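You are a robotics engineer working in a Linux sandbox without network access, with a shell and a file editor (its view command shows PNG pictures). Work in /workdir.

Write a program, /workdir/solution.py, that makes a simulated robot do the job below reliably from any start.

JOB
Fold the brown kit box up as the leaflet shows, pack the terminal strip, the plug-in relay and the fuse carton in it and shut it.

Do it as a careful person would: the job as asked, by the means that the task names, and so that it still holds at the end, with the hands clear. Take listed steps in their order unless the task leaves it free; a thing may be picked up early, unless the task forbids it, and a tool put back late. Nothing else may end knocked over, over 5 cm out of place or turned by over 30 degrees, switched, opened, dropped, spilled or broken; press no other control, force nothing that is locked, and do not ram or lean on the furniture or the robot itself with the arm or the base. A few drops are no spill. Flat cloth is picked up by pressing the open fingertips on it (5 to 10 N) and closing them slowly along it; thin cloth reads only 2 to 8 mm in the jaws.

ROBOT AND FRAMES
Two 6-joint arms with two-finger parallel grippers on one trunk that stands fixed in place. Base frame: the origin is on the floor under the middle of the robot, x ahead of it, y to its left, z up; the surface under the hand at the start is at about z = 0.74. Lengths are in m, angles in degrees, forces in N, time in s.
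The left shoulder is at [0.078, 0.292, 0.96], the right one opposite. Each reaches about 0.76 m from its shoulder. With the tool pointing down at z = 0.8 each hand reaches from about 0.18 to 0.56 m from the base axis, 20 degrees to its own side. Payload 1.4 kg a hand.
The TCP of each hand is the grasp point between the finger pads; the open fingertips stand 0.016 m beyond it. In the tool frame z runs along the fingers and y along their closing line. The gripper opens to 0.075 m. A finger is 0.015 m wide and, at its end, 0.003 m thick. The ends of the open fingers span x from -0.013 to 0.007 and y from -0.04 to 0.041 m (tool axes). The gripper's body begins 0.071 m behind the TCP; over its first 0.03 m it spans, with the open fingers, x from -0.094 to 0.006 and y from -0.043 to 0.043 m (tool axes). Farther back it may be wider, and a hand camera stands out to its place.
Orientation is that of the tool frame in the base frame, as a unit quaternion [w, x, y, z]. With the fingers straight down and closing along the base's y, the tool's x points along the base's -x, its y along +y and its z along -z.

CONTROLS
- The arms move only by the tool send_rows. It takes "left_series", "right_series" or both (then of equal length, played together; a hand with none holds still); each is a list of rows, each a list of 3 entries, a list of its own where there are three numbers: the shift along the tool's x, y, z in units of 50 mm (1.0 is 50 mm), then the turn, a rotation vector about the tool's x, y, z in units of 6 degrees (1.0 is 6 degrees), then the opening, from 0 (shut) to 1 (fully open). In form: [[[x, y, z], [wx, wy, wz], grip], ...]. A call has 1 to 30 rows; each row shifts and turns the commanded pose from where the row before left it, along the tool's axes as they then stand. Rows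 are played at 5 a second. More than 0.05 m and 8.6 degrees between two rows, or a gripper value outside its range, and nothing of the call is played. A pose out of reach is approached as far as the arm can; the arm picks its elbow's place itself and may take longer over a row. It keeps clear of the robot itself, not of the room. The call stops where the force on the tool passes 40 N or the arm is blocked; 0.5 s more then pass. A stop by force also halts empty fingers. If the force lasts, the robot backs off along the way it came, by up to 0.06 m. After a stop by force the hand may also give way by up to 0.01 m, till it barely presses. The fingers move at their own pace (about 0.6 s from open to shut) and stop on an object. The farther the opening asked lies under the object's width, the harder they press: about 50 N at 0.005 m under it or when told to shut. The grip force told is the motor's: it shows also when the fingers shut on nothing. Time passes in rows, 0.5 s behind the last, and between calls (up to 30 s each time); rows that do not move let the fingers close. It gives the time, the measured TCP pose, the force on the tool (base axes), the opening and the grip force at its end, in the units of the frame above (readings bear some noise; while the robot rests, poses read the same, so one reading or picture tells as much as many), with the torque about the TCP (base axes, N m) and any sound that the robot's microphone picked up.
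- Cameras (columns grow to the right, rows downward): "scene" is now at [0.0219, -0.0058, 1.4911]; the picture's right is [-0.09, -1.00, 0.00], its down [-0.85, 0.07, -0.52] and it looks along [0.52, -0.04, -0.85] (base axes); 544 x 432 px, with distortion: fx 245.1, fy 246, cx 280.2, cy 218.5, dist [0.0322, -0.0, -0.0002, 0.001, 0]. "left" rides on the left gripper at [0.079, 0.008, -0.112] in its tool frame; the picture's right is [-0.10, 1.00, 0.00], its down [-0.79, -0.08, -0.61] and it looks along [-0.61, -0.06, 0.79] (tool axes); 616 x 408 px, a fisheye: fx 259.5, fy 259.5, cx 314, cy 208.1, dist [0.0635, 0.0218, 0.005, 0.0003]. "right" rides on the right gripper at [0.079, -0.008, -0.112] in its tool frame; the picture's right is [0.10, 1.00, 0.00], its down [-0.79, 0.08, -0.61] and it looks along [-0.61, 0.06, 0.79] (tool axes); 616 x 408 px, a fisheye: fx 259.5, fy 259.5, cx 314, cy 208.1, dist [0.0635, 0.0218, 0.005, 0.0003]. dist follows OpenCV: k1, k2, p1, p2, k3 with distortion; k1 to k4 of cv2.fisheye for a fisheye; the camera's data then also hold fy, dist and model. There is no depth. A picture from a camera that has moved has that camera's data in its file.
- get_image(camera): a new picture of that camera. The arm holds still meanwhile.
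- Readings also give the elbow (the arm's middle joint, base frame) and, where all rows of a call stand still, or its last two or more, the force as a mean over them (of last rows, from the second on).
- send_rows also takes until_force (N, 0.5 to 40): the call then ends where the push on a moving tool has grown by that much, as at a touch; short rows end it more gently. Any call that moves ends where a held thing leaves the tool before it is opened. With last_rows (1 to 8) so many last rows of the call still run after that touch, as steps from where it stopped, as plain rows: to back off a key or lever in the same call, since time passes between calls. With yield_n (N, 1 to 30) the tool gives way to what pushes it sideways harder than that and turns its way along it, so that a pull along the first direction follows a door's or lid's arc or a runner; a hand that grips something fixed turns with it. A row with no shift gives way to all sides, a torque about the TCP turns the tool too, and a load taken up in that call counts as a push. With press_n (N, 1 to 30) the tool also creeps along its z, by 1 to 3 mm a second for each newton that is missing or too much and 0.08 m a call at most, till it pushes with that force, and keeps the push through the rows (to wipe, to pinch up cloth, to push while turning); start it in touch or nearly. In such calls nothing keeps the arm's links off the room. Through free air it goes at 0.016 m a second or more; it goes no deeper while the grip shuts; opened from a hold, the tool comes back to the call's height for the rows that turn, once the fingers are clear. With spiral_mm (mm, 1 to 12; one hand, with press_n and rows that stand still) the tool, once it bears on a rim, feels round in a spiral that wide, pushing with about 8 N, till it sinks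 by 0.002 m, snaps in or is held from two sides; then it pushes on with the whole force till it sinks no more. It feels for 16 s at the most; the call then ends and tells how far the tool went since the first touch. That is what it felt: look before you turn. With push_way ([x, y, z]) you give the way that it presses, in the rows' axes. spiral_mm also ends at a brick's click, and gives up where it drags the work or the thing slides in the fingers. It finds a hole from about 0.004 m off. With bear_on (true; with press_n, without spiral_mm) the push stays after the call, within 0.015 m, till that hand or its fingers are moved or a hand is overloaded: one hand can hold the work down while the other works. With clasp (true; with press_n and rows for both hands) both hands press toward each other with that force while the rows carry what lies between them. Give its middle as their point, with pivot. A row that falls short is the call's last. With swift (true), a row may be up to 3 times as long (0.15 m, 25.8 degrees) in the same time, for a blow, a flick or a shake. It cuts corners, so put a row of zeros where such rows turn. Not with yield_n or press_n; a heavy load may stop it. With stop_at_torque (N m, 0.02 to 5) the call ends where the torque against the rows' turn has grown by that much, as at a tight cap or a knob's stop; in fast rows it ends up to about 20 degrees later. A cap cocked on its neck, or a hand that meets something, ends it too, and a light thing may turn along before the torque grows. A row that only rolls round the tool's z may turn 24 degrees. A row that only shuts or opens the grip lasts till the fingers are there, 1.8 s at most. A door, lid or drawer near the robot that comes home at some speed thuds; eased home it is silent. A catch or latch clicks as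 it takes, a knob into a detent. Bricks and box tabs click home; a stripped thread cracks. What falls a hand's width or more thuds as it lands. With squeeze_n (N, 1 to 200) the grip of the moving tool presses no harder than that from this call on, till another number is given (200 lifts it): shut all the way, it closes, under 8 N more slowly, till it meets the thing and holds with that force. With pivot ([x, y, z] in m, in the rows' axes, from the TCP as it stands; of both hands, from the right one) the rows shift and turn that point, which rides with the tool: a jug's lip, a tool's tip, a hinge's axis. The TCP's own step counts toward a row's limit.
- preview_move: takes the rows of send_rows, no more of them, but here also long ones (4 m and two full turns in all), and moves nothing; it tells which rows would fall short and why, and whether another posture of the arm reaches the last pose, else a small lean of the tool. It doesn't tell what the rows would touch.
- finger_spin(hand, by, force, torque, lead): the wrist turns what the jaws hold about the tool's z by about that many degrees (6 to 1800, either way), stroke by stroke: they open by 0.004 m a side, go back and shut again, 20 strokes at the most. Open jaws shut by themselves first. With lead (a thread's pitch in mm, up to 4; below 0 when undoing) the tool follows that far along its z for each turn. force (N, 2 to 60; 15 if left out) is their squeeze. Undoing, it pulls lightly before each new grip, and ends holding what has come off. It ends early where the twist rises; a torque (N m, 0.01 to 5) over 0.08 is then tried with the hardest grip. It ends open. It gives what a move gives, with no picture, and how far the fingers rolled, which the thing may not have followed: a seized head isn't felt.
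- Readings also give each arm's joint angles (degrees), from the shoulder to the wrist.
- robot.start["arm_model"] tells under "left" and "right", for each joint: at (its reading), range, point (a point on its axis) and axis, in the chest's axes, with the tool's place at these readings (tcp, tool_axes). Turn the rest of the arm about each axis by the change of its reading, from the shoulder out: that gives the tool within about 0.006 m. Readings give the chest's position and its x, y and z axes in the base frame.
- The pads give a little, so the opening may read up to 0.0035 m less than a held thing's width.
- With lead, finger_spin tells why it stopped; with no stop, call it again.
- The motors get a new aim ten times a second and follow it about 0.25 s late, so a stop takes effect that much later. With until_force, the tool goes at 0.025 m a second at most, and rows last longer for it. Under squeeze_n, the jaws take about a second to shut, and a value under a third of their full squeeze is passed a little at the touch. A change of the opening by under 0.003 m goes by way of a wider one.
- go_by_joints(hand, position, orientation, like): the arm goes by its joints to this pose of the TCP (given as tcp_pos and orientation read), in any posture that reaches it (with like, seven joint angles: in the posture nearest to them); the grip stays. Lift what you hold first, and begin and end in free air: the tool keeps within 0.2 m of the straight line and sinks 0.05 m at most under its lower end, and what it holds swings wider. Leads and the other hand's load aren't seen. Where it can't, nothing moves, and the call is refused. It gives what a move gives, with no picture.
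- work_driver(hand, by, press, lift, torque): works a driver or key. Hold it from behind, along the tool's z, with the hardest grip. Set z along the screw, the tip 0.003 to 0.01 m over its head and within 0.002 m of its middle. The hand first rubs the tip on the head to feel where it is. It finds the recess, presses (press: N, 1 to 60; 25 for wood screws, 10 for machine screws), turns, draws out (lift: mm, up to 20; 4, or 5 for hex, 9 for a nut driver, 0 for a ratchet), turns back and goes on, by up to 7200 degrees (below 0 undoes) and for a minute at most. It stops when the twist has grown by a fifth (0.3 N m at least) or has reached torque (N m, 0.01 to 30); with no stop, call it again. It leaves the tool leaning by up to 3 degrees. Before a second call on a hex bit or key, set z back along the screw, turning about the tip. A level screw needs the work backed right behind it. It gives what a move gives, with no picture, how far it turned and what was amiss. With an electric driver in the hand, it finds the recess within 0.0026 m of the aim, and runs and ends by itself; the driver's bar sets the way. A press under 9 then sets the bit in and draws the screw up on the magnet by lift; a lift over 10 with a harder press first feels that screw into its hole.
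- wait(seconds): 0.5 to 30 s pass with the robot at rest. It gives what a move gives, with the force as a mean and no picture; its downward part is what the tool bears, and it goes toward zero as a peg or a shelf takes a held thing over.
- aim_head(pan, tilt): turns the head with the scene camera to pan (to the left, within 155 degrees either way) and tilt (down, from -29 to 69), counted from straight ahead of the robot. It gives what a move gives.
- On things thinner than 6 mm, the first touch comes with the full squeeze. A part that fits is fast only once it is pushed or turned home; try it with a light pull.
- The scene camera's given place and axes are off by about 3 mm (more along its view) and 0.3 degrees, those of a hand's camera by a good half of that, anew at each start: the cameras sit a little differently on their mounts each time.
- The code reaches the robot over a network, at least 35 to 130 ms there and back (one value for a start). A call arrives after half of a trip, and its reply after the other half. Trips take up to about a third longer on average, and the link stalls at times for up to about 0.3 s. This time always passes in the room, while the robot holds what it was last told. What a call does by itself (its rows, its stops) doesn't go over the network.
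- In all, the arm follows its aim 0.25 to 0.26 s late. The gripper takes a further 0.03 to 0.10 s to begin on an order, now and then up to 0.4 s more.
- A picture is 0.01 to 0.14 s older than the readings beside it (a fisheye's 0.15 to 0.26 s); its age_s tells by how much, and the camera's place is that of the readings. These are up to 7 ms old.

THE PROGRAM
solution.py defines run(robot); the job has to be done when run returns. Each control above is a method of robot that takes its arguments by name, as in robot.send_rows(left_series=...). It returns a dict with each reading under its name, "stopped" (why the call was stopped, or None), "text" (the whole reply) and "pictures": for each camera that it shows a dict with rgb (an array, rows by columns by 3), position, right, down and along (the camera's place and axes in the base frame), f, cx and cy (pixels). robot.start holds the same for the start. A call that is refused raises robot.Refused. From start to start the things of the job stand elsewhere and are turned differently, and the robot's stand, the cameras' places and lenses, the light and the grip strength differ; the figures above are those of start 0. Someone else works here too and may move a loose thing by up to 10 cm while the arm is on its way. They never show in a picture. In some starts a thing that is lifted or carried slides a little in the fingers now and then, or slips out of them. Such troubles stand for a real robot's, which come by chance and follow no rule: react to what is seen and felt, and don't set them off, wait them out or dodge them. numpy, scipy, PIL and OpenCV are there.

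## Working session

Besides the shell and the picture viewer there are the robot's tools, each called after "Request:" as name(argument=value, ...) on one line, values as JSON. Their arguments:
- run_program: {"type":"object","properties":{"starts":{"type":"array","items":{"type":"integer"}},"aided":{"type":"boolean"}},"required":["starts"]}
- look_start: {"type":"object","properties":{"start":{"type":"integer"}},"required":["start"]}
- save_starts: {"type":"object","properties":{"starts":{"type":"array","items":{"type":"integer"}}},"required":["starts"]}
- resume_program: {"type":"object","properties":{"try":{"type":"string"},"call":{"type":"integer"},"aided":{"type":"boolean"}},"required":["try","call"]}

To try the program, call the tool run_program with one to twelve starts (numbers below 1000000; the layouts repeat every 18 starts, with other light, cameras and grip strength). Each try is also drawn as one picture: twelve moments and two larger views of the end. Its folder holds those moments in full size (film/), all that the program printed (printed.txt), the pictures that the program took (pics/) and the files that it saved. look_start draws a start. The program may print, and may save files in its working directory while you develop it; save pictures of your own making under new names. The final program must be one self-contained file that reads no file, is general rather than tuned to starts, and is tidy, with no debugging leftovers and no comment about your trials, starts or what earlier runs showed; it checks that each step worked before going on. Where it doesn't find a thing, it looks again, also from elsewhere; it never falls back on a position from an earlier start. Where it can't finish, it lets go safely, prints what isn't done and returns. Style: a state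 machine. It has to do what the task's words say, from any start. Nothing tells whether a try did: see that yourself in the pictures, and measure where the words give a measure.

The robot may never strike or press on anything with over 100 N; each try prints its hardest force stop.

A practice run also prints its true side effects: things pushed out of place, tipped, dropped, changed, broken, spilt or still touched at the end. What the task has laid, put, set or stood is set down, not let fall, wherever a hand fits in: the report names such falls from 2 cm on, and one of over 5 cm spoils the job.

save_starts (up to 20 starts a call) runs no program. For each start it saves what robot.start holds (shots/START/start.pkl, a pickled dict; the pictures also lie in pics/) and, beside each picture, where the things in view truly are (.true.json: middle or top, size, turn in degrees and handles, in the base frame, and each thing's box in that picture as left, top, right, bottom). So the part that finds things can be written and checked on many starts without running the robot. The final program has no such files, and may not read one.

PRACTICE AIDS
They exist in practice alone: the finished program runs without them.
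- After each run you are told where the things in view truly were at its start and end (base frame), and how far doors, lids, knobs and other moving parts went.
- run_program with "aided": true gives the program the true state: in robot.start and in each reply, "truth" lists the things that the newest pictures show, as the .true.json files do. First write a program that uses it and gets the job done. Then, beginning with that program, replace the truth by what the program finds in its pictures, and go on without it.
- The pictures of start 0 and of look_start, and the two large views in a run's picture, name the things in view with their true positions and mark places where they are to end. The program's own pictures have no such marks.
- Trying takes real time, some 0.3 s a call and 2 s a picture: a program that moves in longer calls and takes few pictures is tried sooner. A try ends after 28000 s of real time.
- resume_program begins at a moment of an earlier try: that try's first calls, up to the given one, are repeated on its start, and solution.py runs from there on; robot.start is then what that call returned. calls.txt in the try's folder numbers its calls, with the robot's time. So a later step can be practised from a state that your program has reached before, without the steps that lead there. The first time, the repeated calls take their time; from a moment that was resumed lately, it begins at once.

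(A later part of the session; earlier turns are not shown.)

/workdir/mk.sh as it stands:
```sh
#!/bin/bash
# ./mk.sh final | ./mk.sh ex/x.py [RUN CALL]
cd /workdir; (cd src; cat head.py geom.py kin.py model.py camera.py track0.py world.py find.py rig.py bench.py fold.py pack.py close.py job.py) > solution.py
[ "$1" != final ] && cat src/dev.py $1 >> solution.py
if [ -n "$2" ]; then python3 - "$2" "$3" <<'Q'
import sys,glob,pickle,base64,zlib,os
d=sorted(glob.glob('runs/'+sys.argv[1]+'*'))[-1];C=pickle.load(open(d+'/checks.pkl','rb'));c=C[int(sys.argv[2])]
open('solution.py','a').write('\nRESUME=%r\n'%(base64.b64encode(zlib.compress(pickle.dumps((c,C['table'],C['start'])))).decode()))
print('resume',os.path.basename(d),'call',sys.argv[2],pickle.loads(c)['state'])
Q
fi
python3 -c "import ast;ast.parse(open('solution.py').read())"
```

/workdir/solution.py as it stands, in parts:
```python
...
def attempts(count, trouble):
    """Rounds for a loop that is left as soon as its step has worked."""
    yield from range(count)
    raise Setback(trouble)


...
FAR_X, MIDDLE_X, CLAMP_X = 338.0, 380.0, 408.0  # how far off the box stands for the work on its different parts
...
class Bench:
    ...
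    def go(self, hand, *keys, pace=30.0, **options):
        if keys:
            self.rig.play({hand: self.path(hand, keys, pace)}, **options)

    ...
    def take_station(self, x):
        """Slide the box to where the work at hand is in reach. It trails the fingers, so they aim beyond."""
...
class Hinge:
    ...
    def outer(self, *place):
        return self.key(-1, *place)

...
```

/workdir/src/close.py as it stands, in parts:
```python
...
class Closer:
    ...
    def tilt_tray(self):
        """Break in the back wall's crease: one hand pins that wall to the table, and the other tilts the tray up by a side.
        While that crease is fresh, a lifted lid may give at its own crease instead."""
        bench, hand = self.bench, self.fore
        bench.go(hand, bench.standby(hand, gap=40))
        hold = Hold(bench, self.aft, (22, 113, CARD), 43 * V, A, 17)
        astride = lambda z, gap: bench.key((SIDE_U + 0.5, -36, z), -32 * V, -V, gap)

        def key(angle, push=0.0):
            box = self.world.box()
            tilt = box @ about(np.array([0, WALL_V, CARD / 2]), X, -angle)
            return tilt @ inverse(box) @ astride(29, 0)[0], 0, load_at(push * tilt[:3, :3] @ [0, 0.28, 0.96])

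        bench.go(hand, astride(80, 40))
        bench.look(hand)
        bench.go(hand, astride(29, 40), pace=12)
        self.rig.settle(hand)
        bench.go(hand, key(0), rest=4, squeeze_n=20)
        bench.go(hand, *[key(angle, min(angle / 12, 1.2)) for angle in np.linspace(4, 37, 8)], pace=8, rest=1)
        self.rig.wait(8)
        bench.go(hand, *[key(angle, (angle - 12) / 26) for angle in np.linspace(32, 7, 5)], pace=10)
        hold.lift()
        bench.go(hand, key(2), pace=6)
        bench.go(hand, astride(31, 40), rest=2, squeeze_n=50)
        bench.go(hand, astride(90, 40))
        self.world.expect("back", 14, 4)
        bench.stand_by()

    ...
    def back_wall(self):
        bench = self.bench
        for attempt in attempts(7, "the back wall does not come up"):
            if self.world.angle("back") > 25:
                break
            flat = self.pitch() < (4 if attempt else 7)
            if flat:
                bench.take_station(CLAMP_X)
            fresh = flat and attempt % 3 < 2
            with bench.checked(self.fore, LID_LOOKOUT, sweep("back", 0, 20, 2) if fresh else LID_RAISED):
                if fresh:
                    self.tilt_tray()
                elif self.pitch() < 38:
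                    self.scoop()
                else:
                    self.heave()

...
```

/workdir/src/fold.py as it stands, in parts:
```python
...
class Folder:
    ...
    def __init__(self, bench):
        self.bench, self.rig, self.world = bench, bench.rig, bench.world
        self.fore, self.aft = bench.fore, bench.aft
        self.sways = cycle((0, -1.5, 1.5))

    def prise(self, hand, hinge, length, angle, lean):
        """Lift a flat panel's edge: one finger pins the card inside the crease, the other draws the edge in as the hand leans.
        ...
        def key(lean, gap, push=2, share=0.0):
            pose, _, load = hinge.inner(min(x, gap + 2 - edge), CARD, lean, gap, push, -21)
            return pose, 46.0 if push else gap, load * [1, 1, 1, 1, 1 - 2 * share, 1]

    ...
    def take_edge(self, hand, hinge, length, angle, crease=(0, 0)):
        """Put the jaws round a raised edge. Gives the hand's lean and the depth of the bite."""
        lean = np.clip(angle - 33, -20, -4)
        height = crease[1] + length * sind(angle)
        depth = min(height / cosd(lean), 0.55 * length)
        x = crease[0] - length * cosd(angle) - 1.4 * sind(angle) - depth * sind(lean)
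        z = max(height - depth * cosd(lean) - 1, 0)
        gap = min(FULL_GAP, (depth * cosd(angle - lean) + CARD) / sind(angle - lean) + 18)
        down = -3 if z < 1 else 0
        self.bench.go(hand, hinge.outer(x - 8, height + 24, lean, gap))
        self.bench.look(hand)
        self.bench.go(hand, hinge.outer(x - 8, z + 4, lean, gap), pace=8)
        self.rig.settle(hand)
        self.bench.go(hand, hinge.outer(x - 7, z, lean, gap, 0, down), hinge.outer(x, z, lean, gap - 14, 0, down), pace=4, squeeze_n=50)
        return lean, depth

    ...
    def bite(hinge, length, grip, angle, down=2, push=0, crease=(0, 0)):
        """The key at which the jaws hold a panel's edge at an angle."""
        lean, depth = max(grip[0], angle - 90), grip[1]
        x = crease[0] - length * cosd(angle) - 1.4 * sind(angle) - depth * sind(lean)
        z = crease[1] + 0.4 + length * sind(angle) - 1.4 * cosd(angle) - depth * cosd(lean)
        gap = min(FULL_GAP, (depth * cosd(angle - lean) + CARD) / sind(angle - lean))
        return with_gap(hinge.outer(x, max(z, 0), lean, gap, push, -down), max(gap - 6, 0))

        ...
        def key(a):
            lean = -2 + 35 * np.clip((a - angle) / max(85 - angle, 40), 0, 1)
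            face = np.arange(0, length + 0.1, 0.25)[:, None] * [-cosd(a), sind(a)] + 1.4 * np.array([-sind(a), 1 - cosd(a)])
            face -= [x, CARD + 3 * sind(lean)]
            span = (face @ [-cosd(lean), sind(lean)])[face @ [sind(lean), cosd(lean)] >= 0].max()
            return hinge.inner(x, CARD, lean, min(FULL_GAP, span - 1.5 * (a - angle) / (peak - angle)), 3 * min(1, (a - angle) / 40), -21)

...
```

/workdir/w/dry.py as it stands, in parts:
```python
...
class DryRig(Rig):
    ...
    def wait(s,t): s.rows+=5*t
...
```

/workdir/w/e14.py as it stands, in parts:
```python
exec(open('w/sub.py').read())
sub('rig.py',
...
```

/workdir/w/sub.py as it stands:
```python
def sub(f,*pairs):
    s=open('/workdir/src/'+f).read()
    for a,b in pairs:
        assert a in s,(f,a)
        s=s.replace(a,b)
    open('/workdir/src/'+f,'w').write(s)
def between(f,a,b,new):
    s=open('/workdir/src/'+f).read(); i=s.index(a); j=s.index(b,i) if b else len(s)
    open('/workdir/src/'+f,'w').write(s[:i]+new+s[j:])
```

```bash
cd /workdir; for s in 56 62 66 67 69; do echo $s; python3 w/calls.py 072_start$s 100 900 q | grep -a -B4 "the force" | cut -c1-215; done; echo; for s in 55 60; do python3 w/calls.py 072_start$s 190 203 q | cut -c1-200; done
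```

```text
56
#220 settle<take_ed l [142,-31,6] off[1,-1,-1] g46/0 F[0,1,1] q[48,18,142,-7,87,-45] dq[0.0,0.0,0.3,-0.2,0.1,-0.0] c[-0.4,0.7,0.4,-0.5,-0.5,-0.4]   
#221 settle<take_ed l [142,-31,6] off[1,-1,-1] g46/0 F[1,-1,1] q[48,18,142,-7,87,-45] dq[0.0,0.1,0.2,-0.1,0.1,-0.0] c[-0.4,0.7,-0.4,0.2,-0.5,-0.4]   
#222 settle<take_ed l [142,-31,6] off[1,-1,-1] g46/0 F[1,-1,0] q[48,18,142,-7,87,-45] dq[0.0,0.1,0.1,-0.0,0.1,-0.0] c[-0.4,0.7,-0.5,0.2,-0.6,-0.3]   
#223 settle<take_ed l [142,-30,6] off[0,-0,-1] g46/0 F[1,-1,-0] q[48,18,142,-7,87,-45] dq[0.1,0.1,0.1,-0.2,0.1,0.0] c[-0.4,0.6,-0.5,0.2,-0.6,-0.3]   
#224 take_ed<clamp l [137,-32,4] off[4,-2,2] g38/0 F[0,1,-1] q[48,19,142,-7,87,-45] dq[0.3,-0.7,0.1,1.5,0.2,0.2] c[-0.4,1.3,-0.1,0.9,-0.8,-0.2]   stopped in row 3 (left hand): the force on the too
62
#269 take_ed<clamp l [143,-31,5] off[1,-1,-1] g44/0 F[-0,-1,1] q[46,20,141,-11,88,-47] dq[0.2,0.2,0.1,0.0,0.3,-0.1] c[0.3,0.5,0.7,-0.7,0.4,0.2]   
#270 settle<take_ed l [138,-27,8] off[-4,3,2] g44/0 F[1,0,-1] q[46,19,141,-11,88,-47] dq[-0.2,0.0,-0.4,-0.3,-0.3,-0.2] c[-0.1,-1.0,-0.7,-0.7,-0.2,0.3]   
#271 settle<take_ed l [144,-31,6] off[2,-1,-1] g44/0 F[-1,1,-1] q[46,19,142,-11,88,-47] dq[-0.1,-0.1,0.3,-0.0,-0.2,0.2] c[0.2,-1.0,0.6,0.5,0.3,0.3]   
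#272 settle<take_ed l [142,-30,7] off[-0,0,1] g44/0 F[1,-1,-2] q[46,19,141,-11,88,-47] dq[0.0,-0.1,-0.1,0.1,0.1,0.0] c[0.3,-1.0,-0.5,0.5,0.4,-0.3]   
#273 take_ed<clamp l [139,-32,5] off[5,-2,2] g29/0 F[1,0,4] q[46,20,141,-11,88,-47] dq[0.1,-0.9,0.1,1.7,-0.2,0.4] c[-0.1,1.1,0.0,1.1,-0.3,-0.1]   stopped in row 3 (left hand): the force on the too
66
#641 settle<look r [128,222,47] off[1,2,-1] g50/0 F[2,0,1] q[25,10,137,17,72,-59] dq[-0.1,-0.1,0.4,-0.3,0.3,0.3] c[-0.1,0.6,-0.6,0.3,0.5,0.6]   
#642 settle<look r [126,220,49] off[-1,-0,0] g50/0 F[2,1,-0] q[25,11,136,17,71,-59] dq[-0.2,0.2,-0.3,0.1,-0.3,0.0] c[-0.1,0.7,-0.8,0.4,-0.4,-0.2]   
#645 take_ed<clamp r [127,219,6] off[-0,-1,0] g50/0 F[1,-1,2] q[25,19,139,6,71,-60] dq[0.1,0.2,-0.4,0.3,0.0,-0.0] c[0.5,0.7,0.2,-0.5,-0.4,-0.2]   
#646 take_ed<clamp r [120,220,5] off[1,0,3] g36/2 F[3,0,9] q[25,19,139,6,71,-60] dq[-0.1,-0.5,-0.3,1.2,-0.2,-0.3] c[-0.1,1.2,0.6,0.1,0.2,-0.3]   
#647 clamp<raise_p r [88,215,24] off[10,-5,4] g3/14 F[-1,0,2] q[25,16,138,7,72,-60] dq[8.4,-34.0,48.8,-55.5,12.4,9.6] c[-0.1,1.1,-0.7,-0.8,0.3,-0.4]   stopped in row 5 (right hand): the force on the to
67
#258 take_ed<clamp l [143,-33,6] off[3,-3,-0] g57/0 F[0,0,2] q[40,24,132,11,79,-50] dq[-0.0,-0.5,0.9,-0.3,0.0,-0.1] c[-0.1,0.7,0.5,-0.3,-0.4,-0.1]   
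#259 settle<take_ed l [141,-31,6] off[1,-1,-0] g57/0 F[1,-2,1] q[40,24,131,12,79,-50] dq[-0.1,0.1,-0.2,0.5,-0.0,0.2] c[-0.1,0.9,-0.9,0.5,-0.4,0.5]   
#260 settle<take_ed l [141,-31,6] off[0,-1,-0] g57/0 F[1,-1,1] q[39,24,131,12,78,-50] dq[-0.1,0.1,-0.1,0.2,-0.1,-0.2] c[-0.1,0.9,0.1,-0.1,-0.4,-0.1]   
#261 take_ed<clamp l [137,-34,1] off[4,-4,-1] g43/0 F[2,-0,6] q[40,25,131,11,79,-50] dq[0.1,-0.1,0.5,0.5,0.2,0.2] c[-0.1,1.5,0.5,0.2,0.5,0.3]   
#262 clamp<raise_p l [111,-29,11] off[32,1,-15] g38/0 F[1,-0,2] q[40,24,131,11,79,-50] dq[13.2,-31.1,53.3,-59.5,21.2,14.0] c[-0.1,1.3,-0.7,-1.1,0.3,-0.4]   stopped in row 2 (left hand): the force on the too
69
#241 settle<take_ed l [143,-31,6] off[0,-1,-1] g40/0 F[1,-1,0] q[54,17,146,-12,95,-36] dq[-0.1,0.2,-0.0,0.1,-0.0,-0.1] c[-0.3,0.5,-0.5,-0.3,0.1,0.2]   
#242 settle<take_ed l [142,-28,8] off[-1,2,1] g40/0 F[-1,1,-2] q[54,17,146,-12,95,-36] dq[0.1,-0.0,-0.4,0.2,0.2,0.1] c[0.1,-0.7,-0.5,-0.4,0.1,0.2]   
#243 settle<take_ed l [141,-27,8] off[-2,3,1] g40/0 F[0,1,-0] q[54,17,146,-12,95,-36] dq[0.1,-0.0,-0.2,-0.3,0.1,0.0] c[-0.2,-0.7,0.2,-0.4,-0.3,-0.2]   
#244 settle<take_ed l [143,-31,7] off[-0,-1,0] g40/0 F[0,0,-1] q[54,17,146,-12,95,-36] dq[-0.1,-0.1,-0.1,0.4,0.0,-0.1] c[-0.2,-0.7,0.3,0.5,-0.3,-0.2]   
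#245 take_ed<clamp l [139,-33,5] off[4,-3,3] g32/0 F[1,-1,3] q[54,18,147,-12,95,-36] dq[0.2,-1.1,0.1,2.0,-0.1,0.3] c[-0.2,1.0,0.8,1.1,-0.8,-0.1]   stopped in row 3 (left hand): the force on the too
--
#266 settle<look l [71,-31,38] off[1,-1,-0] g75/0 F[-0,-0,1] q[51,30,113,35,94,-35] dq[-0.2,-0.2,0.3,-0.1,-0.3,-0.3] c[0.3,0.5,0.5,-0.3,0.3,0.4]   
#267 settle<look l [71,-31,39] off[1,-1,-0] g75/0 F[1,-2,1] q[51,30,113,35,95,-35] dq[-0.0,-0.0,0.1,0.1,0.1,0.2] c[0.3,0.6,-0.2,-0.3,0.4,0.5]   
#270 prise<raise_p l [68,-30,9] off[1,-0,0] g75/0 F[0,0,1] q[51,34,114,29,94,-35] dq[-0.0,-0.2,0.1,0.1,-0.2,0.1] c[-0.2,0.6,0.3,-0.3,-0.3,-0.2]   
#271 prise<raise_p l [88,-31,2] off[5,-1,0] g74/0 F[-5,2,21] q[51,35,115,28,93,-36] dq[-0.1,-0.4,0.3,0.8,-1.3,-0.6] c[0.3,4.1,2.8,-0.6,-6.6,0.3]   
#272 prise<raise_p l [87,-33,4] off[5,-3,2] g65/0 F[0,0,1] q[50,35,113,31,94,-36] dq[0.3,-0.3,0.1,1.4,-0.0,-0.0] c[-0.6,5.2,1.9,-2.8,-4.5,-0.3]   stopped in row 4 (left hand): the force on the too

#192 travel<visit l [-23,-62,92] off[2,-2,-0] g57/0 F[3,-2,-0] q[24,33,91,45,70,-62] dq[0.1,-0.6,1.0,-0.3,0.4,-0.0] c[-0.1,0.5,-0.1,0.5,-0.5,-0.2]   
#195 take_ed<clamp l [140,-29,37] off[-2,1,-1] g42/0 F[-2,2,-0] q[50,11,143,-3,89,-41] dq[-0.6,0.6,-0.5,0.0,-0.6,-0.1] c[0.2,-0.7,0.4,-0.4,0.4,0.3]   
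#196 settle<look l [142,-30,37] off[-1,-0,-0] g42/0 F[-0,0,-1] q[50,11,143,-3,90,-41] dq[-0.1,0.1,0.0,-0.2,0.0,-0.2] c[0.5,-1.0,0.7,-0.4,0.7,0.3]   
#199 take_ed<clamp l [144,-32,4] off[2,-2,-2] g42/0 F[-0,-1,1] q[51,18,145,-12,90,-40] dq[0.0,0.3,0.3,-0.1,0.1,0.0] c[0.5,0.5,0.7,-0.4,0.7,0.3]   
#200 settle<take_ed l [146,-32,6] off[3,-2,-1] g42/0 F[-1,-1,-2] q[51,18,145,-11,89,-40] dq[0.1,-0.1,0.2,0.6,-0.2,0.1] c[0.5,-1.0,-0.1,0.5,-0.5,0.3]   
#201 settle<take_ed l [142,-32,6] off[-0,-2,-1] g42/0 F[1,-2,0] q[51,18,145,-12,90,-40] dq[-0.0,0.1,0.3,-0.2,0.5,0.2] c[-0.1,0.4,-0.2,-0.4,0.6,0.3]   
#202 settle<take_ed l [143,-31,6] off[1,-1,-1] g42/0 F[1,-1,1] q[51,18,145,-12,90,-40] dq[-0.1,0.1,0.1,-0.0,-0.1,0.2] c[-0.1,0.3,-0.3,0.1,-0.3,-0.2]   
#203 settle<take_ed l [142,-31,7] off[-0,-1,0] g42/0 F[0,1,-1] q[51,18,145,-12,90,-41] dq[-0.2,-0.1,0.1,-0.0,-0.0,-0.0] c[-0.1,-0.9,-0.4,0.2,0.3,-0.3]   
#191 take_ed<clamp l [141,-29,40] off[-1,1,1] g43/0 F[-2,1,0] q[49,8,145,1,88,-51] dq[-0.2,-0.0,-0.4,0.4,-0.2,0.0] c[0.2,-0.8,0.3,-0.3,0.3,0.1]   
#192 settle<look l [142,-29,40] off[-0,1,1] g43/0 F[-1,0,0] q[50,8,145,0,88,-51] dq[0.2,-0.2,-0.2,0.2,0.3,0.0] c[0.3,-0.8,0.5,-0.5,0.4,0.1]   
#193 settle<look l [143,-31,37] off[1,-1,-2] g43/0 F[-1,1,1] q[50,9,145,0,88,-51] dq[-0.1,0.3,0.2,-0.1,-0.1,-0.0] c[-0.2,0.7,0.6,-0.6,-0.4,0.1]   
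#194 settle<look l [142,-31,39] off[0,-1,0] g43/0 F[-0,0,-2] q[50,9,145,1,88,-50] dq[0.1,0.0,-0.2,0.5,0.3,0.1] c[-0.1,-0.7,-0.7,0.5,0.3,0.1]   
#197 take_ed<clamp l [143,-31,6] off[1,-1,-1] g43/0 F[-1,0,1] q[50,16,147,-10,88,-50] dq[0.2,0.0,0.2,-0.1,0.2,0.1] c[0.2,0.6,0.5,-0.5,0.3,0.1]   
#198 settle<take_ed l [140,-28,7] off[-2,2,0] g43/0 F[1,-1,1] q[50,16,146,-10,88,-50] dq[0.0,0.2,-0.2,-0.3,0.1,-0.3] c[-0.1,0.6,-0.7,-0.5,-0.4,-0.4]   
#199 settle<take_ed l [142,-30,7] off[-0,0,0] g43/0 F[-1,1,-1] q[50,16,147,-10,88,-50] dq[-0.0,0.0,0.0,-0.1,-0.1,-0.2] c[-0.1,-0.7,0.4,0.5,-0.4,0.1]   
#200 take_ed<clamp l [140,-33,3] off[6,-3,1] g29/0 F[4,-2,11] q[50,17,147,-9,87,-50] dq[0.1,-0.8,0.2,1.8,-0.4,0.2] c[-0.1,1.1,0.8,1.1,-0.7,-0.1]   
#201 clamp<raise_p l [87,-26,40] off[-6,4,3] g2/51 F[1,-1,1] q[39,21,125,20,74,-56] dq[0.0,-0.4,-0.0,-1.3,0.2,-0.0] c[-0.1,0.9,-0.3,0.9,-0.2,-0.2]   
#202 wait<clamp l [87,-26,40] off[-6,4,3] g2/51 F[1,-0,2] q[39,21,125,20,74,-56] dq[-0.0,-0.4,-0.1,-1.2,0.2,-0.1] c[-0.1,0.9,-0.3,0.9,-0.2,-0.2]   
#203 clamp<raise_p l [103,-25,37] off[-12,5,7] g2/51 F[2,-1,9] q[48,13,144,-6,88,-52] dq[-0.2,-0.4,-0.4,-1.7,1.1,-0.8] c[0.1,0.7,0.6,0.2,0.1,0.2]   
```

```bash
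cd /workdir; cat > w/e15.py <<'EOF'
exec(open('w/sub.py').read())
sub('close.py',
('''        self.fore, self.aft = bench.fore, bench.aft

    def pitch''','''        self.fore, self.aft = bench.fore, bench.aft
        self.tilts_left = 2

    def pitch'''),
('''        While that crease is fresh, a lifted lid may give at its own crease instead."""
        bench, hand = self.bench, self.fore
''','''        While that crease is fresh, a lifted lid may give at its own crease instead. One whole tilt is enough."""
        bench, hand = self.bench, self.fore
        self.tilts_left -= 1
'''),
('''        self.rig.wait(8)
        bench.go(hand, *[key(angle, (angle - 12) / 26)''','''        self.rig.wait(8)
        self.tilts_left = 0
        bench.go(hand, *[key(angle, (angle - 12) / 26)'''),
('''        for attempt in attempts(7, "the back wall does not come up"):''','''        for _ in attempts(7, "the back wall does not come up"):'''),
('''            flat = self.pitch() < (4 if attempt else 7)
            if flat:
                bench.take_station(CLAMP_X)
            fresh = flat and attempt % 3 < 2
''','''            fresh = self.tilts_left > 0 and self.pitch() < 7
            if fresh or self.pitch() < 4:
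                bench.take_station(CLAMP_X)
'''))
sub('fold.py',
('''        """Put the jaws round a raised edge. Gives the hand's lean and the depth of the bite."""''','''        """Put the jaws round a raised edge, softly while a finger slides on the table. Gives the hand's lean and the depth of the bite."""'''),
('''        self.bench.go(hand, hinge.outer(x - 7, z, lean, gap, 0, down), hinge.outer(x, z, lean, gap - 14, 0, down), pace=4, squeeze_n=50)
''','''        around = hinge.outer(x, z, lean, gap - 14, 0, down)
        self.bench.go(hand, hinge.outer(x - 7, z, lean, gap, 0, down), around, pace=4, squeeze_n=14)
        self.bench.go(hand, around, squeeze_n=50)
'''))
EOF
python3 w/e15.py; diff old/src_073/close.py src/close.py; diff old/src_073/fold.py src/fold.py; timeout 100 python3 w/dry.py "[0]" | tail; ./mk.sh final; cp -r src old/src_074; cp solution.py old/solution_074.py
```

```text
26a27
>         self.tilts_left = 2
46c47
<         While that crease is fresh, a lifted lid may give at its own crease instead."""
---
>         While that crease is fresh, a lifted lid may give at its own crease instead. One whole tilt is enough."""
47a49
>         self.tilts_left -= 1
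63a66
>         self.tilts_left = 0
120c123
<         for attempt in attempts(7, "the back wall does not come up"):
---
>         for _ in attempts(7, "the back wall does not come up"):
123,124c126,127
<             flat = self.pitch() < (4 if attempt else 7)
<             if flat:
---
>             fresh = self.tilts_left > 0 and self.pitch() < 7
>             if fresh or self.pitch() < 4:
126d128
<             fresh = flat and attempt % 3 < 2
60c60
<         """Put the jaws round a raised edge. Gives the hand's lean and the depth of the bite."""
---
>         """Put the jaws round a raised edge, softly while a finger slides on the table. Gives the hand's lean and the depth of the bite."""
72c72,74
<         self.bench.go(hand, hinge.outer(x - 7, z, lean, gap, 0, down), hinge.outer(x, z, lean, gap - 14, 0, down), pace=4, squeeze_n=50)
---
>         around = hinge.outer(x, z, lean, gap - 14, 0, down)
>         self.bench.go(hand, hinge.outer(x - 7, z, lean, gap, 0, down), around, pace=4, squeeze_n=14)
>         self.bench.go(hand, around, squeeze_n=50)
0 [ 431.   54. -157.] outer 430.0 [array([384., 279.]), array([653., 136.]), array([ 504., -406.])]
   parked fuse carton [ 400 -460]
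   parked terminal strip [400 360]
   parked plug-in relay [400 480]
   poise  x401 hands 62 [25. 23. 71.]
   time 932.8
```

Request:
run_program(starts=[95,93,96,98,101,102,87,89,99,94,90,103], aided=false)

```text
start 95: the program ran to its end; ended at 2487 s after 1527 calls; force stops 0; side effects: none; picture: runs/074_start95/film.png
truly, at the start (base frame, m): brown kit box middle [0.315, 0.063, 0.741], turned 149.0 degrees; terminal strip middle [0.55, 0.037, 0.75], turned 86.0 degrees; brown kit box inside top [0.314, 0.062, 0.743], turned 149.0 degrees; plug-in relay middle [0.506, 0.215, 0.75], turned 51.0 degrees; fuse carton middle [0.416, -0.265, 0.75], turned 171.0 degrees; brown kit box left lid wing middle [0.298, -0.171, 0.741], turned to 0.0 degrees (shut 90.0, open 0.0); brown kit box left back ear middle [0.36, -0.086, 0.741], turned to 0.0 degrees (shut 90.0, open 0.0); brown kit box lid middle [0.209, -0.114, 0.741], turned to 0.0 degrees (shut 90.0, open 0.0); brown kit box back wall middle [0.261, -0.028, 0.741], turned to -0.0 degrees (shut 90.0, open 0.0); brown kit box left side middle [0.414, 0.004, 0.741], turned to 0.0 degrees (shut 90.0, open 0.0); brown kit box lid flap middle [0.16, -0.196, 0.741], turned to 0.0 degrees (shut 90.0, open 0.0); brown kit box right front ear middle [0.271, 0.215, 0.741], turned to -0.0 degrees (shut 90.0, open 0.0); brown kit box front wall middle [0.37, 0.154, 0.741], turned to -0.0 degrees (shut 90.0, open 0.0); brown kit box wall top middle [0.384, 0.177, 0.741], turned to -0.0 degrees (shut 90.0, open 0.0); brown kit box right lid wing middle [0.117, -0.062, 0.741], turned to 0.0 degrees (shut 90.0, open 0.0); brown kit box right side middle [0.216, 0.123, 0.741], turned to 0.0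 degrees (shut 90.0, open 0.0)
truly, at the end (base frame, m): brown kit box middle [0.42, 0.042, 0.741], turned 176.0 degrees; brown kit box inside top [0.42, 0.04, 0.743], turned 176.0 degrees; brown kit box wall top middle [0.426, 0.12, 0.79], turned to 81.8 degrees (shut 90.0, open 0.0); brown kit box front wall middle [0.427, 0.124, 0.766], turned to 89.5 degrees (shut 90.0, open 0.0); brown kit box inner wall middle [0.426, 0.117, 0.767], turned to 97.2 degrees (shut 90.0, open 0.0); brown kit box right side middle [0.329, 0.049, 0.766], turned to 89.7 degrees (shut 90.0, open 0.0); brown kit box right lid wing middle [0.335, 0.044, 0.768], turned to 96.0 degrees (shut 90.0, open 0.0); brown kit box lid middle [0.42, 0.035, 0.786], turned to 94.8 degrees (shut 90.0, open 0.0); brown kit box right back ear middle [0.35, -0.031, 0.766], turned to 90.5 degrees (shut 90.0, open 0.0)
truly, parts that move: brown kit box left lid wing turns from 90 (shut) to 0 (open) degrees: 0 at the start, 0 to 154.6 on the way, 92.2 at the end; brown kit box left back ear turns from 90 (shut) to 0 (open) degrees: 0 at the start, -26.8 to 153.1 on the way, 90.2 at the end; brown kit box lid turns from 90 (shut) to 0 (open) degrees: 0 at the start, -0.8 to 94.8 on the way, 94.8 at the end; brown kit box back wall turns from 90 (shut) to 0 (open) degrees: -0 at the start, -1.1 to 90.6 on the way, 87.6 at the end; brown kit box left side turns from 90 (shut) to 0 (open) degrees: 0 at the start, 0 to 147.1 on the way, 89.7 at the end; brown kit box lid flap turns from 90 (shut) to 0 (open) degrees: 0 at the start, 0 to 103.3 on the way, 84.9 at the end; brown kit box right front ear turns from 90 (shut) to 0 (open) degrees: -0 at the start, -23 to 146.4 on the way, 89.6 at the end; brown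 kit box front wall turns from 90 (shut) to 0 (open) degrees: -0 at the start, -0.1 to 90.6 on the way, 89.5 at the end
Setback while raising the sides: the box is not where it was
Setback while packing the parts: the terminal strip is not in the box
Setback while packing the parts: the terminal strip is not in the box
Setback while packing the parts: the terminal strip is not in the box
The box is folded, packed and shut.

start 93: the program ran to its end; ended at 1730 s after 976 calls; force stops 0; side effects: none; picture: runs/074_start93/film.png
truly, at the start (base frame, m): brown kit box middle [0.358, 0.101, 0.741], turned 148.0 degrees; terminal strip middle [0.518, 0.327, 0.75], turned -160.0 degrees; brown kit box inside top [0.357, 0.099, 0.743], turned 148.0 degrees; plug-in relay middle [0.481, 0.413, 0.75], turned 36.0 degrees; fuse carton middle [0.461, -0.443, 0.75], turned -52.0 degrees; brown kit box lid middle [0.249, -0.074, 0.741], turned to -0.0 degrees (shut 90.0, open 0.0); brown kit box back wall middle [0.302, 0.011, 0.741], turned to -0.0 degrees (shut 90.0, open 0.0); brown kit box left lid wing middle [0.336, -0.132, 0.741], turned to 0.0 degrees (shut 90.0, open 0.0); brown kit box right lid wing middle [0.158, -0.02, 0.741], turned to 0.0 degrees (shut 90.0, open 0.0); brown kit box left back ear middle [0.4, -0.05, 0.741], turned to 0.0 degrees (shut 90.0, open 0.0); brown kit box right back ear middle [0.205, 0.073, 0.741], turned to 0.0 degrees (shut 90.0, open 0.0); brown kit box lid flap middle [0.197, -0.155, 0.741], turned to 0.0 degrees (shut 90.0, open 0.0); brown kit box right front ear middle [0.318, 0.253, 0.741], turned to -0.0 degrees (shut 90.0, open 0.0); brown kit box left side middle [0.456, 0.039, 0.741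], turned to 0.0 degrees (shut 90.0, open 0.0); brown kit box right side middle [0.26, 0.162, 0.741], turned to 0.0 degrees (shut 90.0, open 0.0); brown kit box wall top middle [0.429, 0.214, 0.741], turned to -0.0 degrees (shut 90.0, open 0.0)
truly, at the end (base frame, m): brown kit box middle [0.408, 0.052, 0.741], turned 177.0 degrees; brown kit box inside top [0.408, 0.051, 0.743], turned 177.0 degrees; brown kit box wall top middle [0.412, 0.131, 0.79], turned to 81.0 degrees (shut 90.0, open 0.0); brown kit box front wall middle [0.412, 0.134, 0.766], turned to 89.5 degrees (shut 90.0, open 0.0); brown kit box inner wall middle [0.412, 0.127, 0.767], turned to 98.1 degrees (shut 90.0, open 0.0); brown kit box lid flap middle [0.412, 0.123, 0.765], turned to 85.2 degrees (shut 90.0, open 0.0); brown kit box right side middle [0.316, 0.057, 0.766], turned to 89.6 degrees (shut 90.0, open 0.0); brown kit box right lid wing middle [0.323, 0.052, 0.768], turned to 95.3 degrees (shut 90.0, open 0.0); brown kit box lid middle [0.408, 0.045, 0.787], turned to 94.3 degrees (shut 90.0, open 0.0); brown kit box right back ear middle [0.339, -0.023, 0.766], turned to 89.4 degrees (shut 90.0, open 0.0); brown kit box back wall middle [0.404, -0.03, 0.766], turned to 87.5 degrees (shut 90.0, open 0.0)
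truly, parts that move: brown kit box lid turns from 90 (shut) to 0 (open) degrees: -0 at the start, -0.7 to 94.4 on the way, 94.3 at the end; brown kit box back wall turns from 90 (shut) to 0 (open) degrees: -0 at the start, -1.4 to 90.7 on the way, 87.5 at the end; brown kit box left lid wing turns from 90 (shut) to 0 (open) degrees: 0 at the start, 0 to 152.2 on the way, 90.8 at the end; brown kit box right lid wing turns from 90 (shut) to 0 (open) degrees: 0 at the start, 0 to 159.7 on the way, 95.3 at the end; brown kit box left back ear turns from 90 (shut) to 0 (open) degrees: 0 at the start, -24.6 to 153.8 on the way, 90 at the end; brown kit box right back ear turns from 90 (shut) to 0 (open) degrees: 0 at the start, -20.2 to 158.8 on the way, 89.4 at the end; brown kit box lid flap turns from 90 (shut) to 0 (open) degrees: 0 at the start, 0 to 104.1 on the way, 85.2 at the end; brown kit box right front ear turns from 90 (shut) to 0 (open) degrees: -0 at the start, -20.2 to 146 on the way, 89.6 at the end
Setback while raising the sides: the box is not where it was
The box is folded, packed and shut.

start 96: the program ran to its end; ended at 1790 s after 974 calls; force stops 0; side effects: none; picture: runs/074_start96/film.png
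truly, at the start (base frame, m): brown kit box middle [0.375, 0.141, 0.741], turned 149.0 degrees; terminal strip middle [0.419, 0.499, 0.75], turned -38.0 degrees; brown kit box inside top [0.374, 0.139, 0.743], turned 149.0 degrees; plug-in relay middle [0.256, 0.463, 0.75], turned -94.0 degrees; fuse carton middle [0.48, -0.253, 0.75], turned 99.0 degrees; brown kit box lid middle [0.267, -0.035, 0.741], turned to 0.0 degrees (shut 90.0, open 0.0); brown kit box right front ear middle [0.333, 0.293, 0.741], turned to -0.0 degrees (shut 90.0, open 0.0); brown kit box back wall middle [0.32, 0.05, 0.741], turned to -0.0 degrees (shut 90.0, open 0.0); brown kit box right lid wing middle [0.176, 0.017, 0.741], turned to 0.0 degrees (shut 90.0, open 0.0); brown kit box right back ear middle [0.222, 0.111, 0.741], turned to 0.0 degrees (shut 90.0, open 0.0); brown kit box left lid wing middle [0.356, -0.093, 0.741], turned to 0.0 degrees (shut 90.0, open 0.0); brown kit box lid flap middle [0.217, -0.117, 0.741], turned to 0.0 degrees (shut 90.0, open 0.0); brown kit box wall top middle [0.445, 0.254, 0.741], turned to -0.0 degrees (shut 90.0, open 0.0); brown kit box inner wall middle [0.459, 0.277, 0.741], turned to 0.0 degrees (shut 90.0, open 0.0); brown kit box front wall middle [0.43, 0.231, 0.741], turned to -0.0 degrees (shut 90.0, open 0.0); brown kit box right side middle [0.276, 0.201, 0.741], turned to 0.0 degrees (shut 90.0, open 0.0)
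truly, at the end (base frame, m): brown kit box middle [0.401, 0.055, 0.741], turned 177.0 degrees; brown kit box inside top [0.401, 0.053, 0.743], turned 177.0 degrees; brown kit box wall top middle [0.405, 0.133, 0.79], turned to 81.7 degrees (shut 90.0, open 0.0); brown kit box front wall middle [0.405, 0.136, 0.766], turned to 89.5 degrees (shut 90.0, open 0.0); brown kit box inner wall middle [0.405, 0.129, 0.767], turned to 97.5 degrees (shut 90.0, open 0.0); brown kit box lid flap middle [0.405, 0.125, 0.77], turned to 87.0 degrees (shut 90.0, open 0.0); brown kit box right side middle [0.309, 0.06, 0.766], turned to 89.2 degrees (shut 90.0, open 0.0); brown kit box right lid wing middle [0.315, 0.055, 0.771], turned to 94.4 degrees (shut 90.0, open 0.0); brown kit box lid middle [0.4, 0.048, 0.79], turned to 92.5 degrees (shut 90.0, open 0.0); brown kit box right back ear middle [0.332, -0.02, 0.766], turned to 89.4 degrees (shut 90.0, open 0.0)
truly, parts that move: brown kit box lid turns from 90 (shut) to 0 (open) degrees: 0 at the start, -0.7 to 92.5 on the way, 92.5 at the end; brown kit box right front ear turns from 90 (shut) to 0 (open) degrees: -0 at the start, -27.9 to 145.8 on the way, 89.6 at the end; brown kit box back wall turns from 90 (shut) to 0 (open) degrees: -0 at the start, -0.7 to 90.7 on the way, 87.4 at the end; brown kit box right lid wing turns from 90 (shut) to 0 (open) degrees: 0 at the start, 0 to 158.2 on the way, 94.4 at the end; brown kit box right back ear turns from 90 (shut) to 0 (open) degrees: 0 at the start, -27.9 to 158.3 on the way, 89.4 at the end; brown kit box left lid wing turns from 90 (shut) to 0 (open) degrees: 0 at the start, 0 to 154.1 on the way, 91.8 at the end; brown kit box lid flap turns from 90 (shut) to 0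 (open) degrees: 0 at the start, 0 to 103.2 on the way, 87 at the end; brown kit box wall top turns from 90 (shut) to 0 (open) degrees: -0 at the start, -0 to 98.2 on the way, 81.7 at the end
Setback while raising the sides: the box is not where it was
The box is folded, packed and shut.

start 98: the program ran to its end; ended at 1935 s after 1119 calls; force stops 0; side effects: none; picture: runs/074_start98/film.png
truly, at the start (base frame, m): brown kit box middle [0.494, 0.1, 0.741], turned -172.0 degrees; terminal strip middle [0.651, 0.35, 0.75], turned -111.0 degrees; brown kit box inside top [0.494, 0.098, 0.743], turned -172.0 degrees; plug-in relay middle [0.46, 0.376, 0.75], turned -83.0 degrees; fuse carton middle [0.353, -0.309, 0.75], turned 109.0 degrees; brown kit box right front ear middle [0.365, 0.19, 0.741], turned to -0.0 degrees (shut 90.0, open 0.0); brown kit box inner wall middle [0.472, 0.258, 0.741], turned to 0.0 degrees (shut 90.0, open 0.0); brown kit box right back ear middle [0.394, -0.021, 0.741], turned to 0.0 degrees (shut 90.0, open 0.0); brown kit box wall top middle [0.475, 0.232, 0.741], turned to -0.0 degrees (shut 90.0, open 0.0); brown kit box front wall middle [0.479, 0.205, 0.741], turned to -0.0 degrees (shut 90.0, open 0.0); brown kit box right lid wing middle [0.419, -0.122, 0.741], turned to 0.0 degrees (shut 90.0, open 0.0); brown kit box right side middle [0.38, 0.084, 0.741], turned to 0.0 degrees (shut 90.0, open 0.0); brown kit box back wall middle [0.509, -0.005, 0.741], turned to -0.0 degrees (shut 90.0, open 0.0); brown kit box left front ear middle [0.593, 0.222, 0.741], turned to -0.0 degrees (shut 90.0, open 0.0); brown kit box lid middle [0.523, -0.104, 0.741], turned to 0.0 degrees (shut 90.0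, open 0.0); brown kit box left side middle [0.609, 0.116, 0.741], turned to 0.0 degrees (shut 90.0, open 0.0)
truly, at the end (base frame, m): brown kit box middle [0.412, 0.053, 0.741], turned 180.0 degrees; brown kit box inside top [0.412, 0.051, 0.743], turned 180.0 degrees; brown kit box wall top middle [0.412, 0.131, 0.79], turned to 81.0 degrees (shut 90.0, open 0.0); brown kit box front wall middle [0.412, 0.135, 0.766], turned to 89.5 degrees (shut 90.0, open 0.0); brown kit box inner wall middle [0.412, 0.127, 0.767], turned to 98.1 degrees (shut 90.0, open 0.0); brown kit box lid flap middle [0.412, 0.123, 0.765], turned to 85.3 degrees (shut 90.0, open 0.0); brown kit box right side middle [0.32, 0.053, 0.766], turned to 89.8 degrees (shut 90.0, open 0.0); brown kit box right lid wing middle [0.326, 0.049, 0.768], turned to 95.0 degrees (shut 90.0, open 0.0); brown kit box lid middle [0.412, 0.046, 0.787], turned to 94.4 degrees (shut 90.0, open 0.0); brown kit box right back ear middle [0.347, -0.025, 0.766], turned to 89.4 degrees (shut 90.0, open 0.0); brown kit box back wall middle [0.412, -0.03, 0.766], turned to 87.5 degrees (shut 90.0, open 0.0)
truly, parts that move: brown kit box right front ear turns from 90 (shut) to 0 (open) degrees: -0 at the start, -27.9 to 145.2 on the way, 89.6 at the end; brown kit box inner wall turns from 90 (shut) to 0 (open) degrees: 0 at the start, 0 to 107.4 on the way, 98.1 at the end; brown kit box right back ear turns from 90 (shut) to 0 (open) degrees: 0 at the start, -27.9 to 158.3 on the way, 89.4 at the end; brown kit box wall top turns from 90 (shut) to 0 (open) degrees: -0 at the start, -0 to 98.2 on the way, 81 at the end; brown kit box front wall turns from 90 (shut) to 0 (open) degrees: -0 at the start, -0.1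 to 90.6 on the way, 89.5 at the end; brown kit box right lid wing turns from 90 (shut) to 0 (open) degrees: 0 at the start, 0 to 159.4 on the way, 95 at the end; brown kit box right side turns from 90 (shut) to 0 (open) degrees: 0 at the start, 0 to 146.6 on the way, 89.8 at the end; brown kit box back wall turns from 90 (shut) to 0 (open) degrees: -0 at the start, -1.2 to 90.7 on the way, 87.5 at the end
The box is folded, packed and shut.

start 101: the program ran to its end; ended at 1873 s after 1024 calls; force stops 0; side effects: none; picture: runs/074_start101/film.png
truly, at the start (base frame, m): brown kit box middle [0.444, 0.134, 0.741], turned -178.0 degrees; terminal strip middle [0.509, 0.439, 0.75], turned -33.0 degrees; brown kit box inside top [0.444, 0.132, 0.743], turned -178.0 degrees; plug-in relay middle [0.388, 0.419, 0.75], turned 89.0 degrees; fuse carton middle [0.631, -0.232, 0.75], turned 156.0 degrees; brown kit box right back ear middle [0.332, 0.026, 0.741], turned to 0.0 degrees (shut 90.0, open 0.0); brown kit box right lid wing middle [0.344, -0.078, 0.741], turned to 0.0 degrees (shut 90.0, open 0.0); brown kit box right side middle [0.329, 0.131, 0.741], turned to 0.0 degrees (shut 90.0, open 0.0); brown kit box lid middle [0.45, -0.072, 0.741], turned to 0.0 degrees (shut 90.0, open 0.0); brown kit box back wall middle [0.447, 0.028, 0.741], turned to -0.0 degrees (shut 90.0, open 0.0); brown kit box lid flap middle [0.452, -0.168, 0.741], turned to 0.0 degrees (shut 90.0, open 0.0); brown kit box right front ear middle [0.326, 0.238, 0.741], turned to -0.0 degrees (shut 90.0, open 0.0); brown kit box left lid wing middle [0.555, -0.072, 0.741], turned to 0.0 degrees (shut 90.0, open 0.0); brown kit box left back ear middle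 [0.562, 0.032, 0.741], turned to 0.0 degrees (shut 90.0, open 0.0); brown kit box front wall middle [0.441, 0.24, 0.741], turned to -0.0 degrees (shut 90.0, open 0.0); brown kit box inner wall middle [0.44, 0.294, 0.741], turned to 0.0 degrees (shut 90.0, open 0.0)
truly, at the end (base frame, m): brown kit box middle [0.416, 0.047, 0.741], turned -179.0 degrees; brown kit box inside top [0.416, 0.045, 0.743], turned -179.0 degrees; brown kit box wall top middle [0.415, 0.125, 0.79], turned to 81.2 degrees (shut 90.0, open 0.0); brown kit box front wall middle [0.415, 0.129, 0.766], turned to 89.5 degrees (shut 90.0, open 0.0); brown kit box inner wall middle [0.415, 0.122, 0.767], turned to 97.8 degrees (shut 90.0, open 0.0); brown kit box lid flap middle [0.415, 0.117, 0.765], turned to 85.9 degrees (shut 90.0, open 0.0); brown kit box right side middle [0.325, 0.045, 0.766], turned to 89.7 degrees (shut 90.0, open 0.0); brown kit box right lid wing middle [0.331, 0.041, 0.769], turned to 95.2 degrees (shut 90.0, open 0.0); brown kit box lid middle [0.416, 0.04, 0.787], turned to 93.9 degrees (shut 90.0, open 0.0); brown kit box right back ear middle [0.353, -0.031, 0.766], turned to 93.1 degrees (shut 90.0, open 0.0); brown kit box back wall middle [0.417, -0.036, 0.766], turned to 87.9 degrees (shut 90.0, open 0.0)
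truly, parts that move: brown kit box right back ear turns from 90 (shut) to 0 (open) degrees: 0 at the start, -19.9 to 158.2 on the way, 93.1 at the end; brown kit box right lid wing turns from 90 (shut) to 0 (open) degrees: 0 at the start, 0 to 159.1 on the way, 95.2 at the end; brown kit box right side turns from 90 (shut) to 0 (open) degrees: 0 at the start, 0 to 143.2 on the way, 89.7 at the end; brown kit box lid turns from 90 (shut) to 0 (open) degrees: 0 at the start, -0.9 to 93.9 on the way, 93.9 at the end; brown kit box back wall turns from 90 (shut) to 0 (open) degrees: -0 at the start, -1.4 to 90.7 on the way, 87.9 at the end; brown kit box lid flap turns from 90 (shut) to 0 (open) degrees: 0 at the start, 0 to 102.7 on the way, 85.9 at the end; brown kit box right front ear turns from 90 (shut) to 0 (open) degrees: -0 at the start, -19.9 to 145.8 on the way, 89.6 at the end; brown kit box left lid wing turns from 90 (shut) to 0 (open) degrees: 0 at the start, 0 to 152.8 on the way, 91.1 at the end
Setback while packing the parts: stopped in row 3 (left hand): the held thing left the tool; the commanded pose is now the measured one
The box is folded, packed and shut.

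start 102: the program ran to its end; ended at 2043 s after 1146 calls; force stops 0; side effects: none; picture: runs/074_start102/film.png
truly, at the start (base frame, m): brown kit box middle [0.313, -0.005, 0.741], turned 157.0 degrees; terminal strip middle [0.44, 0.286, 0.75], turned -85.0 degrees; brown kit box inside top [0.312, -0.007, 0.743], turned 157.0 degrees; plug-in relay middle [0.553, 0.159, 0.75], turned 175.0 degrees; fuse carton middle [0.408, -0.381, 0.75], turned -53.0 degrees; brown kit box back wall middle [0.272, -0.103, 0.741], turned to -0.0 degrees (shut 90.0, open 0.0); brown kit box left back ear middle [0.378, -0.147, 0.741], turned to 0.0 degrees (shut 90.0, open 0.0); brown kit box left side middle [0.42, -0.051, 0.741], turned to 0.0 degrees (shut 90.0, open 0.0); brown kit box lid middle [0.233, -0.195, 0.741], turned to 0.0 degrees (shut 90.0, open 0.0); brown kit box left lid wing middle [0.328, -0.239, 0.741], turned to 0.0 degrees (shut 90.0, open 0.0); brown kit box right back ear middle [0.166, -0.057, 0.741], turned to 0.0 degrees (shut 90.0, open 0.0); brown kit box right side middle [0.207, 0.04, 0.741], turned to 0.0 degrees (shut 90.0, open 0.0); brown kit box right lid wing middle [0.134, -0.157, 0.741], turned to 0.0 degrees (shut 90.0, open 0.0); brown kit box front wall middle [0.354, 0.092, 0.741], turned to -0.0 degrees (shut 90.0, open 0.0); brown kit box left front ear middle [0.461, 0.048, 0.741], turned to -0.0 degrees (shut 90.0, open 0.0); brown kit box lid flap middle [0.195, -0.284, 0.741], turned to 0.0 degrees (shut 90.0, open 0.0)
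truly, at the end (base frame, m): brown kit box middle [0.425, 0.131, 0.741], turned 170.0 degrees; brown kit box inside top [0.425, 0.13, 0.743], turned 170.0 degrees; brown kit box wall top middle [0.439, 0.209, 0.79], turned to 80.9 degrees (shut 90.0, open 0.0); brown kit box front wall middle [0.44, 0.212, 0.766], turned to 89.5 degrees (shut 90.0, open 0.0); brown kit box right side middle [0.335, 0.148, 0.766], turned to 89.7 degrees (shut 90.0, open 0.0); brown kit box inner wall middle [0.438, 0.205, 0.767], turned to 98.3 degrees (shut 90.0, open 0.0); brown kit box right lid wing middle [0.341, 0.142, 0.768], turned to 96.5 degrees (shut 90.0, open 0.0); brown kit box lid middle [0.424, 0.124, 0.786], turned to 94.9 degrees (shut 90.0, open 0.0); brown kit box right back ear middle [0.348, 0.066, 0.766], turned to 89.4 degrees (shut 90.0, open 0.0); brown kit box back wall middle [0.41, 0.05, 0.766], turned to 87.5 degrees (shut 90.0, open 0.0); brown kit box left side middle [0.515, 0.115, 0.766], turned to 89.7 degrees (shut 90.0, open 0.0)
truly, parts that move: brown kit box back wall turns from 90 (shut) to 0 (open) degrees: -0 at the start, -1.4 to 90.6 on the way, 87.5 at the end; brown kit box left back ear turns from 90 (shut) to 0 (open) degrees: 0 at the start, -27.8 to 143.2 on the way, 89.4 at the end; brown kit box left side turns from 90 (shut) to 0 (open) degrees: 0 at the start, 0 to 148 on the way, 89.7 at the end; brown kit box lid turns from 90 (shut) to 0 (open) degrees: 0 at the start, -2.4 to 94.9 on the way, 94.9 at the end; brown kit box left lid wing turns from 90 (shut) to 0 (open) degrees: 0 at the start, 0 to 152.2 on the way, 90.6 at the end; brown kit box right back ear turns from 90 (shut) to 0 (open) degrees: 0 at the start,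 -25.3 to 157.1 on the way, 89.4 at the end; brown kit box right side turns from 90 (shut) to 0 (open) degrees: 0 at the start, 0 to 145.2 on the way, 89.7 at the end; brown kit box right lid wing turns from 90 (shut) to 0 (open) degrees: 0 at the start, 0 to 161.8 on the way, 96.5 at the end
Setback while raising the sides: the box is not where it was
Setback while shutting the lid: the box is not where it was
Setback while shutting the lid: the box is not where it was
Setback while shutting the lid: the box is not where it was
Setback while shutting the lid: the box is not where it was
The box is folded, packed and shut.

start 87: the program ran to its end; ended at 1781 s after 1031 calls; force stops 0; side effects: none; picture: runs/074_start87/film.png
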